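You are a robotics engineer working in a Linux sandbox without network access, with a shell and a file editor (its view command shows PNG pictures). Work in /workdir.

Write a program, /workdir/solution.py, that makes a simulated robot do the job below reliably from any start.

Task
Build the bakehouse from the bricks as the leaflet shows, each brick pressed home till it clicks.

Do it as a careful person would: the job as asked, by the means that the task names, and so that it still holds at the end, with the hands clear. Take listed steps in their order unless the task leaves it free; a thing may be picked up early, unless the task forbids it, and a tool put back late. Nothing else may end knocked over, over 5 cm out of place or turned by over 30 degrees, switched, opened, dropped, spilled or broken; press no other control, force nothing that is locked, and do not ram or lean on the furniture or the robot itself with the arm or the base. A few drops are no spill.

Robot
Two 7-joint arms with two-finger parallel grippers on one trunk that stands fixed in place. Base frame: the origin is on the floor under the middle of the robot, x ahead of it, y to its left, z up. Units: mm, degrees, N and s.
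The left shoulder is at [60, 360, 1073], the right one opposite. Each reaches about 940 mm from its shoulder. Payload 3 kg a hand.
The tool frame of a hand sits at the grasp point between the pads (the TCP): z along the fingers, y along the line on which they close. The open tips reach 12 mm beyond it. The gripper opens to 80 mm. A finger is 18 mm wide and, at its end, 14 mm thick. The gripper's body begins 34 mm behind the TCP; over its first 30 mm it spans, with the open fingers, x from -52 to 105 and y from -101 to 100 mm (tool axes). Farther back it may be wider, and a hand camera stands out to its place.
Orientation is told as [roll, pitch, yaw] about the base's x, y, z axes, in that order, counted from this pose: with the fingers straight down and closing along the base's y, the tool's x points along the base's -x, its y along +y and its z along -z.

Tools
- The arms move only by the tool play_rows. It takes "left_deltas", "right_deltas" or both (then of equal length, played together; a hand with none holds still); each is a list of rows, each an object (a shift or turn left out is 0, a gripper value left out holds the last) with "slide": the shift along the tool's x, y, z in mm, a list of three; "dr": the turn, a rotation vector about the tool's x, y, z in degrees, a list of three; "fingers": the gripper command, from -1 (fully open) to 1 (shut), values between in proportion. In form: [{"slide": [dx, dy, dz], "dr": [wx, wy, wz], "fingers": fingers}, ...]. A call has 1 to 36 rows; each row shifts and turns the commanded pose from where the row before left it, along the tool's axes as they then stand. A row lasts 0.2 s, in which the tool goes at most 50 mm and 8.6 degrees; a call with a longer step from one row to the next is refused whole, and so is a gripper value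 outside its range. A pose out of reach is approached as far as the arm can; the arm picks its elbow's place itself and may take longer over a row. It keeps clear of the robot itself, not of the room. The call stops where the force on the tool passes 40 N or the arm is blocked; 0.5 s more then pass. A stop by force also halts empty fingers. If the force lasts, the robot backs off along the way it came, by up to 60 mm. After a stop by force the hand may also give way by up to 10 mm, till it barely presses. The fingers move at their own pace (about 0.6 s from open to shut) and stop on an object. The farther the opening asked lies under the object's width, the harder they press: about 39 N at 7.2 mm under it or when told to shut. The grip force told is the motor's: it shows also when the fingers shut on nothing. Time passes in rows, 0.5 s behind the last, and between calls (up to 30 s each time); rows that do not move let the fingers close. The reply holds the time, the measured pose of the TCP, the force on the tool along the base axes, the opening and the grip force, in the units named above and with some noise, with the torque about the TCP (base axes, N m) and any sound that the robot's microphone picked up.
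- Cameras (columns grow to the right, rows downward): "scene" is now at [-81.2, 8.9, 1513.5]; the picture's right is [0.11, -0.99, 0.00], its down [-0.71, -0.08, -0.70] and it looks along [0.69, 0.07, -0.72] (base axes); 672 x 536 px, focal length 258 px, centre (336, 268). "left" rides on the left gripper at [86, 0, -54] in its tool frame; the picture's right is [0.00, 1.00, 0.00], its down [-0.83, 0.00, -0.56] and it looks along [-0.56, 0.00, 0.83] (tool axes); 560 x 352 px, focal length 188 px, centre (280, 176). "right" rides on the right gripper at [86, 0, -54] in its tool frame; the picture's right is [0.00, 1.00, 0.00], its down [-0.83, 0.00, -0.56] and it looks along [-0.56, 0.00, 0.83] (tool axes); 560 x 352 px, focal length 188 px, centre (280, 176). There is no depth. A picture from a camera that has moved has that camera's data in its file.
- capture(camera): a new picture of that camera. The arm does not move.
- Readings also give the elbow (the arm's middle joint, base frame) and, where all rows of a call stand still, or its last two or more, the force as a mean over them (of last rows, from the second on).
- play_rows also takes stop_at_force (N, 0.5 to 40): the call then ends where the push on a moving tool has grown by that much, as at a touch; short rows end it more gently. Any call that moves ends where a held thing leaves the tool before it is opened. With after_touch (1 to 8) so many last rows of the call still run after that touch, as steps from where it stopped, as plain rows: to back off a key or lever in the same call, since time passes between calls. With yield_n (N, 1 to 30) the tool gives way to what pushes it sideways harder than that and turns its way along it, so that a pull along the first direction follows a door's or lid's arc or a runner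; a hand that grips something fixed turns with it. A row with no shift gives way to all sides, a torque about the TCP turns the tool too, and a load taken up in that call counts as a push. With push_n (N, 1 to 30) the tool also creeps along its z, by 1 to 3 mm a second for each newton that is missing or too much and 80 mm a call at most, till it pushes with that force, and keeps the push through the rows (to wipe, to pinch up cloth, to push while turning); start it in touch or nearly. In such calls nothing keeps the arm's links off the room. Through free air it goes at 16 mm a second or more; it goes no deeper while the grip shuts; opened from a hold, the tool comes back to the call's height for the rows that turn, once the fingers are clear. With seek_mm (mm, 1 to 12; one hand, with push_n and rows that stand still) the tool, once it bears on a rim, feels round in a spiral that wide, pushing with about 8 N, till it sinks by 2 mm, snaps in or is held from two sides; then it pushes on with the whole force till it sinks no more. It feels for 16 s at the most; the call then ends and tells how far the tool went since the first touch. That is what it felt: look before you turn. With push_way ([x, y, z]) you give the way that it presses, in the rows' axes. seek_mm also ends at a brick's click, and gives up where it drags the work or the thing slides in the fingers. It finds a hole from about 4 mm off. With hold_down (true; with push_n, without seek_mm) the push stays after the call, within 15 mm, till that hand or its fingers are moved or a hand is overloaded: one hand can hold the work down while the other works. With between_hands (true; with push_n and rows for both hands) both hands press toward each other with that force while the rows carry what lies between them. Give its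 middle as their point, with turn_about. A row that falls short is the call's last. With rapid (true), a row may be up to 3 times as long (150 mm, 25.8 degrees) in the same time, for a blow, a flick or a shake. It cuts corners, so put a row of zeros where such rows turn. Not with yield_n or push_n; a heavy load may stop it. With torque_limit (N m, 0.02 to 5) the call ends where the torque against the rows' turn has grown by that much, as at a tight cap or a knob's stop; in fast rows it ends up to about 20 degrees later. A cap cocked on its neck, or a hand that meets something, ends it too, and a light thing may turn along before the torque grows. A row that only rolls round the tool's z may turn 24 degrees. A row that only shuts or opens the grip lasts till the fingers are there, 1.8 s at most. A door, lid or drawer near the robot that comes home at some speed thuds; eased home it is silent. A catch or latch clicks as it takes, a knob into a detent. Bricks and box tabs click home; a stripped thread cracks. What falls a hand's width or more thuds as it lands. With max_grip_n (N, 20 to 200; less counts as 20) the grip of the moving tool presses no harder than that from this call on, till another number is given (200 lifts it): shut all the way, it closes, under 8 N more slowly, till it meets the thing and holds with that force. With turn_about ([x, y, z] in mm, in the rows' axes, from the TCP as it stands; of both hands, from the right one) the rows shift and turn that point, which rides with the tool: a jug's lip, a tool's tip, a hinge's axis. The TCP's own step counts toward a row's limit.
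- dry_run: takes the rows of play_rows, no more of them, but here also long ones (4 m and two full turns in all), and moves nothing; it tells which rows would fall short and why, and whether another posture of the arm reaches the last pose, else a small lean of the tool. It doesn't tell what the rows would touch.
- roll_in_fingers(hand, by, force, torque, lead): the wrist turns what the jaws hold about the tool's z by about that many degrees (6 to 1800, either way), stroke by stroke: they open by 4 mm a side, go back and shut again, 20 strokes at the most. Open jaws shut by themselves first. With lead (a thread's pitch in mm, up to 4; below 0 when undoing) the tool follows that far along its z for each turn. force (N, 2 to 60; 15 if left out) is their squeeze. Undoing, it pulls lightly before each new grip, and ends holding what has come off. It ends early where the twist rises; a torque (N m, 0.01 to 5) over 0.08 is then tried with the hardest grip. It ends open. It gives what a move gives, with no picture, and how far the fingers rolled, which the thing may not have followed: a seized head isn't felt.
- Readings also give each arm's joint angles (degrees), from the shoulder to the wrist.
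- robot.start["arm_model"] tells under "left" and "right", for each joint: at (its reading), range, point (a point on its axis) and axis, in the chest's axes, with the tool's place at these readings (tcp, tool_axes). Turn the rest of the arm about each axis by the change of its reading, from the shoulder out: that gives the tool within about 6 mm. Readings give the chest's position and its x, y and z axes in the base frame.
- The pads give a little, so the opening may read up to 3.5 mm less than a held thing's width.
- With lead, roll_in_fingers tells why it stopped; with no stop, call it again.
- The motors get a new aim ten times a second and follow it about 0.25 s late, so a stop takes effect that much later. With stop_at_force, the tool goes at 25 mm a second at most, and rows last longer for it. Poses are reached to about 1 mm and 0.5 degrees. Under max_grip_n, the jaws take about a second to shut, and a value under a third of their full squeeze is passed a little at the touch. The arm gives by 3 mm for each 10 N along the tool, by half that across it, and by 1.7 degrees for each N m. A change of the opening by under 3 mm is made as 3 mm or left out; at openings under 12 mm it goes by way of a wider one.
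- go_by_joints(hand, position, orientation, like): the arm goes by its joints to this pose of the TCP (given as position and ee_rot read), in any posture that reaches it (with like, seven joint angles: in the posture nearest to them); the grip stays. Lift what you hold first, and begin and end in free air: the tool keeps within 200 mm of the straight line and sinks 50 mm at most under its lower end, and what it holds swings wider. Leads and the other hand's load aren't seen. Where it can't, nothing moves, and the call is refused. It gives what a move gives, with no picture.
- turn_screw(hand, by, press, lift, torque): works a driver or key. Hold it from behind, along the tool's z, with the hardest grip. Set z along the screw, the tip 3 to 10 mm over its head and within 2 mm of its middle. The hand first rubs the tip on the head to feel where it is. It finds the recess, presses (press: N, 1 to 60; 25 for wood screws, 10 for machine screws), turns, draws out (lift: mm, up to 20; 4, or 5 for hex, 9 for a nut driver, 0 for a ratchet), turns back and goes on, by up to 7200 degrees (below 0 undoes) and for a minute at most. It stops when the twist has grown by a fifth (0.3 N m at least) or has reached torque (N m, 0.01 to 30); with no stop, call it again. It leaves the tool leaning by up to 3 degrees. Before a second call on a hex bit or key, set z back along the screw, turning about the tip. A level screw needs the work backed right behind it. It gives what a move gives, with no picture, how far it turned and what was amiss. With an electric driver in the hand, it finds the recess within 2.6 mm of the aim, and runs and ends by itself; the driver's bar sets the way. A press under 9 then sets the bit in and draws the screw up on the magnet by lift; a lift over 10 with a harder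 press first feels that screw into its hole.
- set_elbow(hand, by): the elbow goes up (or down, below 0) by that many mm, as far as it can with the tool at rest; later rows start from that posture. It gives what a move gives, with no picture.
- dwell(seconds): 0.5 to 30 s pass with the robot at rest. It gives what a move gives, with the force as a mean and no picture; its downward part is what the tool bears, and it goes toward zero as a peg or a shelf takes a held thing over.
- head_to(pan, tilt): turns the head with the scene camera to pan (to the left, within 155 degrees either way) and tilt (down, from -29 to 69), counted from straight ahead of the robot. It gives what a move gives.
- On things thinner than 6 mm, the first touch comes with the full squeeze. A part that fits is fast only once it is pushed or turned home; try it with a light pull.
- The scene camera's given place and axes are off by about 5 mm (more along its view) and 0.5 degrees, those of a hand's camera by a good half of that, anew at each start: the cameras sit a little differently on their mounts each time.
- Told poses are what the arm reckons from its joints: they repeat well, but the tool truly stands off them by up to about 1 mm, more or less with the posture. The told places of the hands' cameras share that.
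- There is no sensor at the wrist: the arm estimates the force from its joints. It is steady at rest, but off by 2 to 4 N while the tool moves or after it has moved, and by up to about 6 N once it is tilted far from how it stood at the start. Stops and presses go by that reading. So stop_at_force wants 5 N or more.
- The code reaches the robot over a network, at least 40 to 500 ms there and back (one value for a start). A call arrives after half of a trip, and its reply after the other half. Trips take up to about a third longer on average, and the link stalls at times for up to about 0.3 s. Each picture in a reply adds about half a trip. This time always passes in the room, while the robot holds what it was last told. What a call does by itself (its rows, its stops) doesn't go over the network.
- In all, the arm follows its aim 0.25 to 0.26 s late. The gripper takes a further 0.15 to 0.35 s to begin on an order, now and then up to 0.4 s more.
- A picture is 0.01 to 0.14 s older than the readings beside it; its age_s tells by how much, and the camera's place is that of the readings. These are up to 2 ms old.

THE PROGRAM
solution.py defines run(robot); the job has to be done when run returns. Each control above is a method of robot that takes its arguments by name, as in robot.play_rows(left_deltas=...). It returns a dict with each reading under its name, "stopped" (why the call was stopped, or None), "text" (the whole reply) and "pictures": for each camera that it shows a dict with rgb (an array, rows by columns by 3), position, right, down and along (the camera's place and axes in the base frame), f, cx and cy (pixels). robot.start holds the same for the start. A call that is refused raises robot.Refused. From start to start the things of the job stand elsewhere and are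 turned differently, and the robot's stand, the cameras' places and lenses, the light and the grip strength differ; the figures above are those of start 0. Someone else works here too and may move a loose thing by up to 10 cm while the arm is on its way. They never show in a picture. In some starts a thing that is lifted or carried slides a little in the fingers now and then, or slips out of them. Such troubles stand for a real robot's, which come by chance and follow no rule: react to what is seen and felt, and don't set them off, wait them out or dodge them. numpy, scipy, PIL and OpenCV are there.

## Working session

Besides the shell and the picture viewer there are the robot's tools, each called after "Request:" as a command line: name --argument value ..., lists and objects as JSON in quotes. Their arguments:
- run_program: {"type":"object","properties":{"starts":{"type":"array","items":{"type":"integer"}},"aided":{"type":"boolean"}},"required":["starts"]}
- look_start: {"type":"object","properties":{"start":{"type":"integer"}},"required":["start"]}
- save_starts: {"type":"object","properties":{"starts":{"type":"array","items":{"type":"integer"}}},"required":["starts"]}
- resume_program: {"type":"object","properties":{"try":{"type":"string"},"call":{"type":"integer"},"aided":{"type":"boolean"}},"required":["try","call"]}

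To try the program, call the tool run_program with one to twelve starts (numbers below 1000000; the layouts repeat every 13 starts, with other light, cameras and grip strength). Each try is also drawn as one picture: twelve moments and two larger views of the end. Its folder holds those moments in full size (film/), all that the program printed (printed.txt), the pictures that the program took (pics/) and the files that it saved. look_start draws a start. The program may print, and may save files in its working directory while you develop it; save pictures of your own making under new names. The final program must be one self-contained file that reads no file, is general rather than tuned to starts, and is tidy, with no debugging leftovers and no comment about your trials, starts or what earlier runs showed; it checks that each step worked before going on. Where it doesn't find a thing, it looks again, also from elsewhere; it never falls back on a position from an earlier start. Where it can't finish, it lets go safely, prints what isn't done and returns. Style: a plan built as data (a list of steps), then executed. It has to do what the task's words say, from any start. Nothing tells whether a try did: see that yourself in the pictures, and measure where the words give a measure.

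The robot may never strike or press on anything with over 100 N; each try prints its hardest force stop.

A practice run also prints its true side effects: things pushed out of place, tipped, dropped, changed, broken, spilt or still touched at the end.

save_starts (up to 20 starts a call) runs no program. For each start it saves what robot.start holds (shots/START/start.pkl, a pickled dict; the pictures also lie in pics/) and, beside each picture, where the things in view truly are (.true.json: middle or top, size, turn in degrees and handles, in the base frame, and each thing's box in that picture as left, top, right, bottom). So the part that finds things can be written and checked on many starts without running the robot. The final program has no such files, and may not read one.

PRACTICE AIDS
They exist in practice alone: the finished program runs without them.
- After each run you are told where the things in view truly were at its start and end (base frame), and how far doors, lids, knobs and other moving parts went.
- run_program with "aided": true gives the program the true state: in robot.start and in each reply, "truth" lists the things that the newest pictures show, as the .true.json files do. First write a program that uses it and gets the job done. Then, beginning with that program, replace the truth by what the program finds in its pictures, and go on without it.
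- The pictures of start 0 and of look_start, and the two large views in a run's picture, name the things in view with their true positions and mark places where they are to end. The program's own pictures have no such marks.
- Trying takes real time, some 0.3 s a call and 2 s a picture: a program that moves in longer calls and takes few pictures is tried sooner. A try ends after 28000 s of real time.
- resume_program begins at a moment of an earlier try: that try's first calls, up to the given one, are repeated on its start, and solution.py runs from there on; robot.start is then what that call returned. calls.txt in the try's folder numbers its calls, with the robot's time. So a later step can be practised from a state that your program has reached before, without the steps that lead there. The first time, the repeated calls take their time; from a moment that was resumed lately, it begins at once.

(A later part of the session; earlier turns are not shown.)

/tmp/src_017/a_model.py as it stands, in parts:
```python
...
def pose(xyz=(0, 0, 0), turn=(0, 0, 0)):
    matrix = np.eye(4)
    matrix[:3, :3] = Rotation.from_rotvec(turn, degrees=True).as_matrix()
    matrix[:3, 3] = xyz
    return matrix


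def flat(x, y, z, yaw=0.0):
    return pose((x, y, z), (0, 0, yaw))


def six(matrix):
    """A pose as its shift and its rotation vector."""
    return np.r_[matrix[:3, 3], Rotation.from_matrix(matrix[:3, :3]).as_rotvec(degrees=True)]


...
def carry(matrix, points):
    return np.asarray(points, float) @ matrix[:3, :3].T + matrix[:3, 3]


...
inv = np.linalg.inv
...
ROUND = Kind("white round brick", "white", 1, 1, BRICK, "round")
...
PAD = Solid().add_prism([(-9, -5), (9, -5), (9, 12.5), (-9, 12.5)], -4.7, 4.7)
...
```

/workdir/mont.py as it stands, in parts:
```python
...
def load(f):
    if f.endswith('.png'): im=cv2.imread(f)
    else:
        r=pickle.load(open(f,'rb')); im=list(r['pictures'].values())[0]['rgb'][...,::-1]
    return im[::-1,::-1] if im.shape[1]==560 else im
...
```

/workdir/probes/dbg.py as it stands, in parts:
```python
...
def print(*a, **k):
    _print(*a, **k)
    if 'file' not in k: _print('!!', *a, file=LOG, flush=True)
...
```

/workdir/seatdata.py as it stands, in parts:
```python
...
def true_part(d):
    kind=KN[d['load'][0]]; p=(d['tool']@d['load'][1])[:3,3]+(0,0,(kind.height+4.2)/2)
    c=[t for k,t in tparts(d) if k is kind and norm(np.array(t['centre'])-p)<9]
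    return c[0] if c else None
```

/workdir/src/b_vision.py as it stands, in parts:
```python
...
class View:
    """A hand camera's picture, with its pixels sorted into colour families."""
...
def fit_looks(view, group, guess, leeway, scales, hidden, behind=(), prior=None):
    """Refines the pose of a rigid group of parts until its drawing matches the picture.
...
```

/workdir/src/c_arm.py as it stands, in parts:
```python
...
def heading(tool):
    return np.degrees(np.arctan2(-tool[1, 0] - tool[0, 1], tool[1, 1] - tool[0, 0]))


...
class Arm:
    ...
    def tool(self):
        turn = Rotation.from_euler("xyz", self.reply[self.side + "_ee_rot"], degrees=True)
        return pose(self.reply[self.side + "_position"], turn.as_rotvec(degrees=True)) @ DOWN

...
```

View /workdir/pics/a.png

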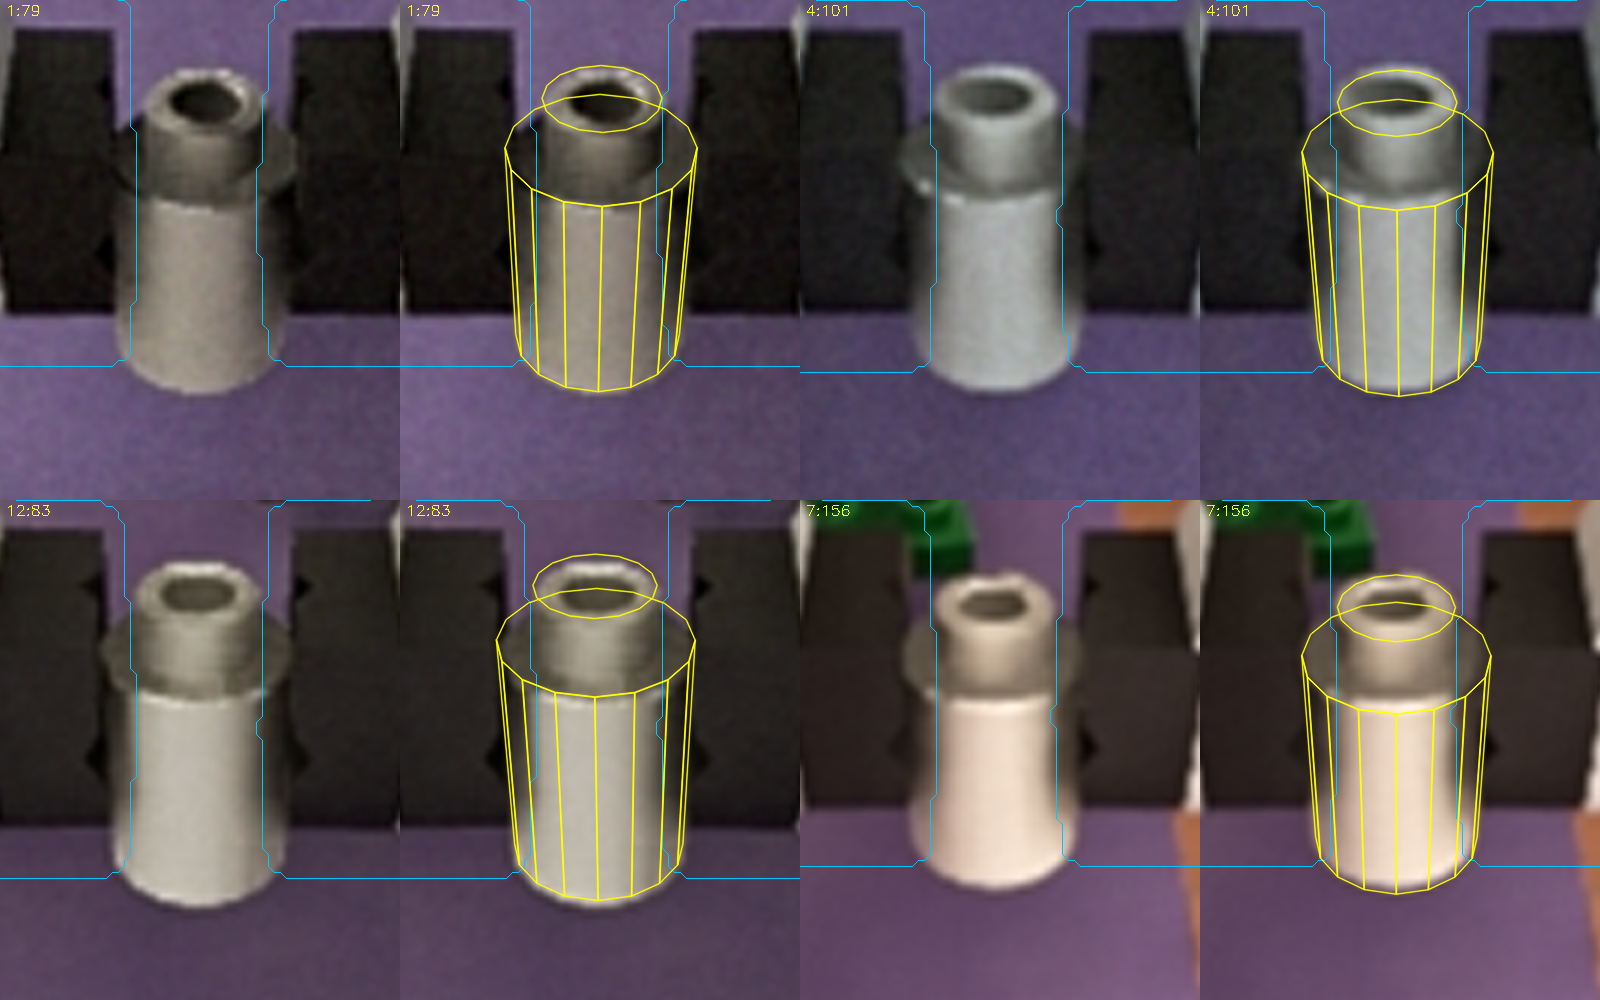

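```bash
cd /workdir && python - <<'E'
import pickle,numpy as np
np.set_printoptions(precision=1,suppress=True,linewidth=200)
R=pickle.load(open('/tmp/rows19.pkl','rb'))
for r in R:
    if abs(r[5][2])>1.2 or r[10]>=1 or abs(r[11][2])>1.9 or abs(r[11][4])>1.9 or abs(r[5][0]-r[4][0])>1.8:
        print(r[0][9:],r[1],f'{r[2]:18s}',round(r[3]),'gripped-true',r[5],'free-true',r[6],'house',r[4],'true tilt',r[10],'fit change',r[11])
E
```

```text
start0 31 orange plate       15 gripped-true [-0.8  0.6 -1.1] free-true [-1.5  0.7 -1.5] house [-0.6  0.2 -0.9] true tilt 1 fit change [ 0.8 -0.1 -0.4 -0.  -1.   0.2]
start0 81 long brown plate   -15 gripped-true [-0.4  0.1  3.1] free-true [-3.   0.3 -1.7] house [ 0.4  0.4 -0.7] true tilt 0 fit change [ 2.6 -0.1 -4.7  0.   0.7 -0.2]
start0 86 long brown plate   -15 gripped-true [-3.8  0.7 -1.2] free-true [-3.3  0.7 -1.9] house [ 0.2  0.4 -0.7] true tilt 0 fit change [-0.5 -0.  -0.7  0.   0.6 -0.9]
start0 88 long brown plate   -15 gripped-true [-4.2  0.5 -1.4] free-true [-0.9  0.4 -1.1] house [-0.2  0.7 -0.7] true tilt 1 fit change [-3.3  0.   0.4 -0.4  0.3 -0. ]
start0 92 red brick          0 gripped-true [ 0.5 -0.5  2.4] free-true [-0.1 -0.2  1.6] house [ 1.1 -0.2  1.7] true tilt 1 fit change [ 0.5 -0.2 -0.7  0.1  0.7  0.5]
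start1 65 red slope          0 gripped-true [0.7 0.1 0.3] free-true [-0.2  0.3  0. ] house [-0.5  0.3  1.1] true tilt 1 fit change [-0.8  0.2 -0.3  0.1 -0.3  0.2]
start10 43 grey brick         15 gripped-true [ 2.3 -0.4  0.8] free-true [ 0.6 -0.2  1.3] house [ 0.3 -0.2  0.2] true tilt 0 fit change [ 1.7 -0.2  0.5 -0.   0.1 -0.5]
start10 68 red slope          15 gripped-true [-0.7  1.  -0.3] free-true [-1.3  1.2 -0. ] house [ 1.2  0.3 -0.2] true tilt 0 fit change [-0.2  0.2  0.3 -0.  -1.8  0.4]
start10 74 red slope          12 gripped-true [-1.8  1.  -0.4] free-true [-1.   0.9 -0.2] house [ 0.5  0.7 -1. ] true tilt 4 fit change [ 1.3 -0.   0.3  0.  -2.4 -0.3]
start10 79 red slope          13 gripped-true [-0.5  0.8 -0.1] free-true [-0.8  1.   0.4] house [ 0.6  0.6 -0.5] true tilt 3 fit change [ 0.2  0.1  0.6 -0.2 -2.8  0.3]
start10 83 red slope          0 gripped-true [ 0.3 -0.2  0.3] free-true [-0.3 -0.1  0. ] house [ 0.7 -0.2  1.4] true tilt 0 fit change [-1.2  0.1 -0.2  0.   2.7 -0.1]
start12 69 red slope          0 gripped-true [-0.  -0.5 -1.3] free-true [ 0.2 -0.3 -1.8] house [ 0.6 -0.3 -0.4] true tilt 0 fit change [ 0.4  0.1 -0.6 -0.3 -0.4  0.2]
start12 73 red slope          0 gripped-true [-1.4 -0.4  0.7] free-true [-2.  -0.7 -0.5] house [-1.  -0.3  0.2] true tilt 1 fit change [-0.8 -0.3 -1.2  0.1  0.9 -0.2]
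start12 85 white round brick  -2 gripped-true [-0.1  0.2 -0.9] free-true [-1.8  0.3 -2.7] house [ 0. -0. -1.] true tilt 3 fit change [ 0.9 -0.1 -1.8  0.1  3.7 -0. ]
start2 31 orange plate       15 gripped-true [-0.8 -0.6  1.8] free-true [-0.1 -0.5 -0.2] house [ 0.5 -0.3 -0.7] true tilt 0 fit change [-0.7 -0.  -2.   0.1 -0.8  0. ]
start2 38 grey brick         -15 gripped-true [-0.   0.   0.1] free-true [-0.9 -0.  -0.6] house [-0.7  0.2 -0.7] true tilt 1 fit change [ 0.7  0.1 -0.7  0.4  1.1 -0.3]
start2 186 red slope          -5 gripped-true [-0.4  0.5  4.1] free-true [-3.1  0.7  0.7] house [-0.9  0.6 -0.7] true tilt 5 fit change [ 1.4 -0.2 -3.6 -0.   5.   0.1]
start2 188 red slope          -5 gripped-true [-0.2  0.1  3.8] free-true [-1.4  0.1 -1.2] house [-0.5  0.8 -0.8] true tilt 1 fit change [-0.3  0.1 -5.   0.2  5.1 -0.3]
start2 210 white round brick  12 gripped-true [-0.2 -0.4 -0.4] free-true [-3.2 -0.3 -3.9] house [-0.2 -0.  -0.9] true tilt 4 fit change [ 2.  -0.1 -3.6 -0.   4.1  0. ]
start2 219 yellow slope       -15 gripped-true [-1.1 -0.2  0.3] free-true [-0.6 -0.3 -0.4] house [-1.   0.1 -0.8] true tilt 1 fit change [ 0.7 -0.2 -0.6 -0.3 -0.9  0.1]
start3 49 white brick        0 gripped-true [ 0.6  0.4 -1.5] free-true [ 0.5  0.3 -0.4] house [ 0.4  0.6 -0.1] true tilt 0 fit change [-0.1  0.   1.1  0.   1.2  0.1]
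start3 74 red slope          15 gripped-true [ 0.2 -0.3 -0.4] free-true [-1.8  0.  -2.4] house [ 0.5  0.4 -0.3] true tilt 0 fit change [ 2.  -0.3 -2.   0.   0.3  0. ]
start3 86 white round brick  -3 gripped-true [ 1.3  0.2 -0.7] free-true [-1.8  0.4 -1.6] house [-0.2  0.3  0.5] true tilt 3 fit change [ 2.2 -0.1 -1.1  0.1  4.3 -0. ]
start4 68 white brick        0 gripped-true [ 2.4 -0.2  0.2] free-true [ 1.1 -0.1  1.1] house [0.6 0.1 1.2] true tilt 0 fit change [ 1.  -0.   0.9  0.1  1.2 -0.2]
start4 77 long brown plate   -15 gripped-true [ 0.4  0.4 -0.6] free-true [-0.9  0.2 -0.6] house [0.5 0.5 0.1] true tilt 1 fit change [ 1.4  0.2 -0.1  0.  -0.1  0.2]
start4 86 red slope          0 gripped-true [0.7 0.9 2.3] free-true [0.3 1.  0.9] house [1.  0.6 1.7] true tilt 1 fit change [-0.2  0.1 -1.5  0.  -1.   0.4]
start4 99 brown brick        16 gripped-true [-0.3  0.2  4.5] free-true [-0.   0.3  0.9] house [1.2 0.6 0.5] true tilt 3 fit change [ 0.4 -0.1 -3.6  0.1 -2.8  0.1]
start4 103 white round brick  -2 gripped-true [-1.3  0.7 -0.2] free-true [-3.1  0.6 -1. ] house [-2.2  0.1 -0.1] true tilt 3 fit change [ 1.1  0.1 -0.9 -0.1  2.9  0. ]
start5 77 grey brick         -15 gripped-true [-0.2 -0.4 -0.3] free-true [-1.3 -0.5 -1.4] house [-1.  -0.2 -0.7] true tilt 1 fit change [ 1.1  0.1 -1.  -0.   0.5  0. ]
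start5 113 grey brick         0 gripped-true [-0.2 -0.1  0.3] free-true [-0.7 -0.1 -1.3] house [-0.8 -0.5 -0.9] true tilt 1 fit change [ 0.4  0.  -1.6  0.2  0.5 -0.4]
start6 64 red slope          0 gripped-true [-0.8 -0.   0.5] free-true [-0.9 -0.1  0.6] house [-1.2  0.5  0.4] true tilt 1 fit change [ 0.1 -0.1  0.1  0.1 -1.  -0.3]
start6 83 white round brick  11 gripped-true [-1.7 -0.6 -0.7] free-true [-2.5 -0.5 -2.4] house [-1.6 -0.2 -0.8] true tilt 4 fit change [-0.1 -0.1 -1.8 -0.1  3.3  0. ]
start7 40 orange plate       0 gripped-true [ 1.6 -0.  -0.1] free-true [-1.5 -0.2 -0.5] house [-1.2 -0.7 -1.1] true tilt 0 fit change [ 3.1  0.2 -0.4  0.1 -0.   0.3]
start7 112 grey brick         0 gripped-true [-1.2 -0.5  2.4] free-true [-1.6 -0.6 -0.2] house [-0.7 -0.4 -0. ] true tilt 0 fit change [ 0.6  0.1 -2.6 -0.1 -0.9  0.3]
start7 121 white brick        1 gripped-true [-1.6  0.5  3.5] free-true [-1.6  0.4 -0.2] house [-0.8  0.4 -0.3] true tilt 1 fit change [ 0.2  0.1 -3.6 -0.  -0.8  0.6]
start7 158 white round brick  -5 gripped-true [-0.3  0.1 -0.3] free-true [-4.6  0.1 -2.8] house [-1.9 -0.1 -0.7] true tilt 5 fit change [ 2.9  0.1 -2.8  0.1  5.6 -0. ]
start8 112 black brick        -15 gripped-true [-3.6  0.6 -0.1] free-true [-2.2  0.2 -0.7] house [-1.6 -0.2 -0.4] true tilt 0 fit change [-1.5  0.3 -0.6 -0.   0.1 -0.4]
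start8 116 brown brick        15 gripped-true [-2.6 -0.1 -0.4] free-true [-1.6 -0.2 -1.2] house [-0.6 -0.4 -0.4] true tilt 0 fit change [-1.1  0.1 -0.8 -0.2  0.2  0. ]
start8 120 white round brick  9 gripped-true [-1.   0.8 -0.1] free-true [-4.4  0.7 -4. ] house [-1.8  1.1 -0.9] true tilt 6 fit change [ 1.6  0.1 -4.2 -0.1  6.8  0. ]
```

```bash
cd /workdir && cat > t28.py <<'E'
from seatdata import *
for f in sorted(glob.glob('runs/024_*/v*.pkl')):
    d=pickle.load(open(f,'rb'))
    if not d['load'] or d['load'][0]!=ROUND.name: continue
    v=View(d['pic'],d['mount'],d['width']); kind=ROUND; g=v.tool@d['load'][2]
    pads=[(PAD,v.tool@pose((0,s*(kind.half[1]+4.7),0))) for s in(-1,1)]
    out=[]
    for hid in (np.zeros_like(v.hand),v.hand):
        for lee in ((3,.5,0,0,0,0),(3,.5,2,0,0,0),(3,.5,2,0,4,0)):
            fit=fit_looks(v,[(kind,np.eye(4))],g,lee,(2.2,1.5,1.0,.7),hid,pads)
            c=six(inv(g)@fit.pose); out.append(f'{c[0]:5.1f} {c[2]:4.1f} {c[4]:4.1f} |')
    tp=true_part(d)
    print(f[9:],*out,(flat(0,0,0,heading(v.tool))[:3,:3].T@(tp['centre']-carry(g,(0,0,11.7)))).round(1) if tp else '')
E
python t28.py
```

```text
start1/v079.pkl  -0.5  0.0  0.0 |   0.7 -0.7  0.0 |   1.2 -1.3  1.0 |  -0.5  0.0  0.0 |   1.1 -1.0  0.0 |   0.9 -1.0  0.7 | [-0.8  0.5 -0.2]
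start1/v080.pkl  -0.5 -0.0 -0.0 |   2.1 -1.6 -0.0 |   1.3 -1.1  0.4 |  -0.4 -0.0 -0.0 |   1.5 -1.2 -0.0 |   0.2 -0.6  1.0 | [-0.8  0.6 -0.1]
start1/v081.pkl  -0.5  0.0 -0.0 |  -1.5  0.8 -0.0 |  -1.5  0.6  0.8 |  -0.5 -0.0 -0.0 |  -1.0  0.4 -0.0 |  -1.4  1.0 -1.1 | [-0.7  0.6 -0.4]
start12/v083.pkl  -0.9  0.0 -0.0 |  -0.3 -0.5 -0.0 |   0.3 -1.1  1.9 |  -0.9  0.0 -0.0 |  -0.1 -0.5 -0.0 |  -0.2 -0.6  0.7 | [-0.1 -1.2  0.6]
start12/v084.pkl  -0.8  0.0 -0.0 |   0.8 -1.1 -0.0 |   0.9 -1.6  2.9 |  -0.8 -0.0 -0.0 |   0.6 -0.9 -0.0 |  -0.0 -0.8  1.6 | [-0.5 -0.4  0.7]
start12/v085.pkl  -0.9  0.0 -0.0 |  -0.8 -0.1 -0.0 |  -0.4 -0.6  2.3 |  -0.9  0.0 -0.0 |  -0.9  0.0 -0.0 |  -0.9 -0.2  1.6 | [-0.1  0.2  0.9]
start2/v208.pkl   0.0  0.0  0.0 |   0.7 -0.8  0.0 |   0.8 -1.5  1.7 |   0.1  0.0  0.0 |   0.3 -0.3  0.0 |   0.3 -0.7  1.1 | [-0.1 -0.5  0.4]
start2/v209.pkl  -0.1 -0.0 -0.0 |  -0.6  0.8 -0.0 |  -0.4 -0.1  2.5 |  -0.1  0.0 -0.0 |  -1.4  1.9 -0.0 |  -0.7  0.5  2.1 | [-0.  -0.4  0.3]
start2/v210.pkl  -0.0  0.0 -0.0 |  -0.8  1.1 -0.0 |  -1.0  0.9  1.9 |  -0.1  0.0 -0.0 |  -1.8  2.4 -0.0 |  -0.7  0.5  1.8 | [-0.2 -0.4  0.4]
start3/v084.pkl   2.3  0.0 -0.0 |   0.6  1.3 -0.0 |   0.8  0.7  3.7 |   2.2  0.0 -0.0 |   1.2  0.9 -0.0 |   0.9  0.7  2.5 | [1.3 0.3 0.7]
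start3/v085.pkl   2.1  0.0 -0.0 |   2.5 -0.3 -0.0 |   2.8 -0.9  2.1 |   2.1  0.0 -0.0 |   2.0  0.1 -0.0 |   2.1 -0.2  1.1 | [ 1.  -0.6  1.1]
start3/v086.pkl   1.7  0.0 -0.0 |   0.3  1.2 -0.0 |   0.6  0.9  0.8 |   1.6  0.0 -0.0 |   0.2  1.3 -0.0 |   0.2  1.2  0.2 | [1.3 0.2 0.7]
start4/v101.pkl   0.8  0.0  0.0 |   0.9 -0.1  0.0 |   1.0 -0.5  1.6 |   0.8  0.0  0.0 |   0.6  0.1  0.0 |   0.7 -0.1  0.7 | [-0.8  0.5  0.3]
start4/v102.pkl   0.5 -0.0  0.0 |  -0.2  0.5  0.0 |   0.5 -0.5  3.1 |   0.4  0.0  0.0 |  -0.1  0.4  0.0 |  -0.0  0.0  2.1 | [-0.3  1.   0. ]
start4/v103.pkl   0.5  0.0  0.0 |  -0.2  0.6  0.0 |   0.2  0.0  1.6 |   0.6  0.0  0.0 |  -0.5  0.8  0.0 |  -0.2  0.4  1.2 | [-1.3  0.7  0.2]
start5/v026.pkl  -2.2 -0.0 -0.0 |   1.3 -2.1 -0.0 |   0.7 -2.3  2.6 |  -2.0  0.0 -0.0 |   1.0 -1.8 -0.0 |   1.7 -2.4  0.6 | [-0.4 -0.5 -0.1]
start5/v027.pkl  -2.1 -0.0 -0.0 |   0.4 -1.5 -0.0 |   1.6 -2.7  2.5 |  -1.9  0.0 -0.0 |   1.1 -1.9 -0.0 |   0.9 -2.3  2.9 | [-0.4  0.2 -1. ]
start6/v081.pkl  -0.7 -0.0  0.0 |  -0.2 -0.6  0.0 |   0.2 -1.8  3.1 |  -0.7  0.0  0.0 |  -0.6 -0.1  0.0 |   0.5 -1.9  2.7 | [-1.6 -0.2  0.6]
start6/v082.pkl  -0.7  0.0 -0.0 |  -1.5  1.1 -0.0 |  -0.6 -0.7  2.5 |  -0.7  0.0 -0.0 |  -1.9  1.6 -0.0 |  -1.3  0.4  1.8 | [-1.8 -0.1  0.5]
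start6/v083.pkl  -0.8  0.0  0.0 |  -1.7  1.3  0.0 |  -1.6  1.0  1.1 |  -0.8 -0.0  0.0 |  -1.3  0.9  0.0 |  -1.3  0.5  1.6 | [-1.7 -0.6  0.7]
start7/v156.pkl   0.8  0.0 -0.0 |   2.0 -0.9 -0.0 |   1.6 -1.2  3.3 |   0.8  0.0 -0.0 |   1.6 -0.6 -0.0 |   2.3 -1.8  3.4 | [ 0.6 -0.3  0.3]
start7/v157.pkl   0.9  0.0  0.0 |   1.8 -0.7  0.0 |   1.9 -1.4  2.9 |   0.9 -0.0  0.0 |   2.3 -1.1  0.0 |   2.3 -1.6  2.4 | [-0.3 -0.1  0.5]
start7/v158.pkl   0.6  0.0 -0.0 |   0.8 -0.2 -0.0 |   1.3 -1.0  2.6 |   0.6 -0.0 -0.0 |   0.8 -0.2 -0.0 |   1.4 -1.1  2.1 | [-0.3  0.1  0.3]
start8/v118.pkl  -0.1 -0.0 -0.0 |   1.0 -1.3 -0.0 |   0.9 -2.2  3.0 |   0.0  0.0 -0.0 |   1.0 -1.2 -0.0 |   0.7 -1.6  2.2 | [-1.4 -0.7  0.6]
start8/v119.pkl  -0.4  0.0 -0.0 |  -0.7  0.4 -0.0 |  -0.2 -0.8  3.3 |  -0.4  0.0 -0.0 |  -0.7  0.3 -0.0 |   0.3 -1.5  3.4 | [-1.2  1.   1.3]
start8/v120.pkl  -0.4  0.0 -0.0 |  -0.6  0.2 -0.0 |  -0.4 -0.4  2.8 |  -0.5  0.0 -0.0 |  -0.2 -0.2 -0.0 |  -0.1 -0.9  2.8 | [-1.   0.8  0.1]
```

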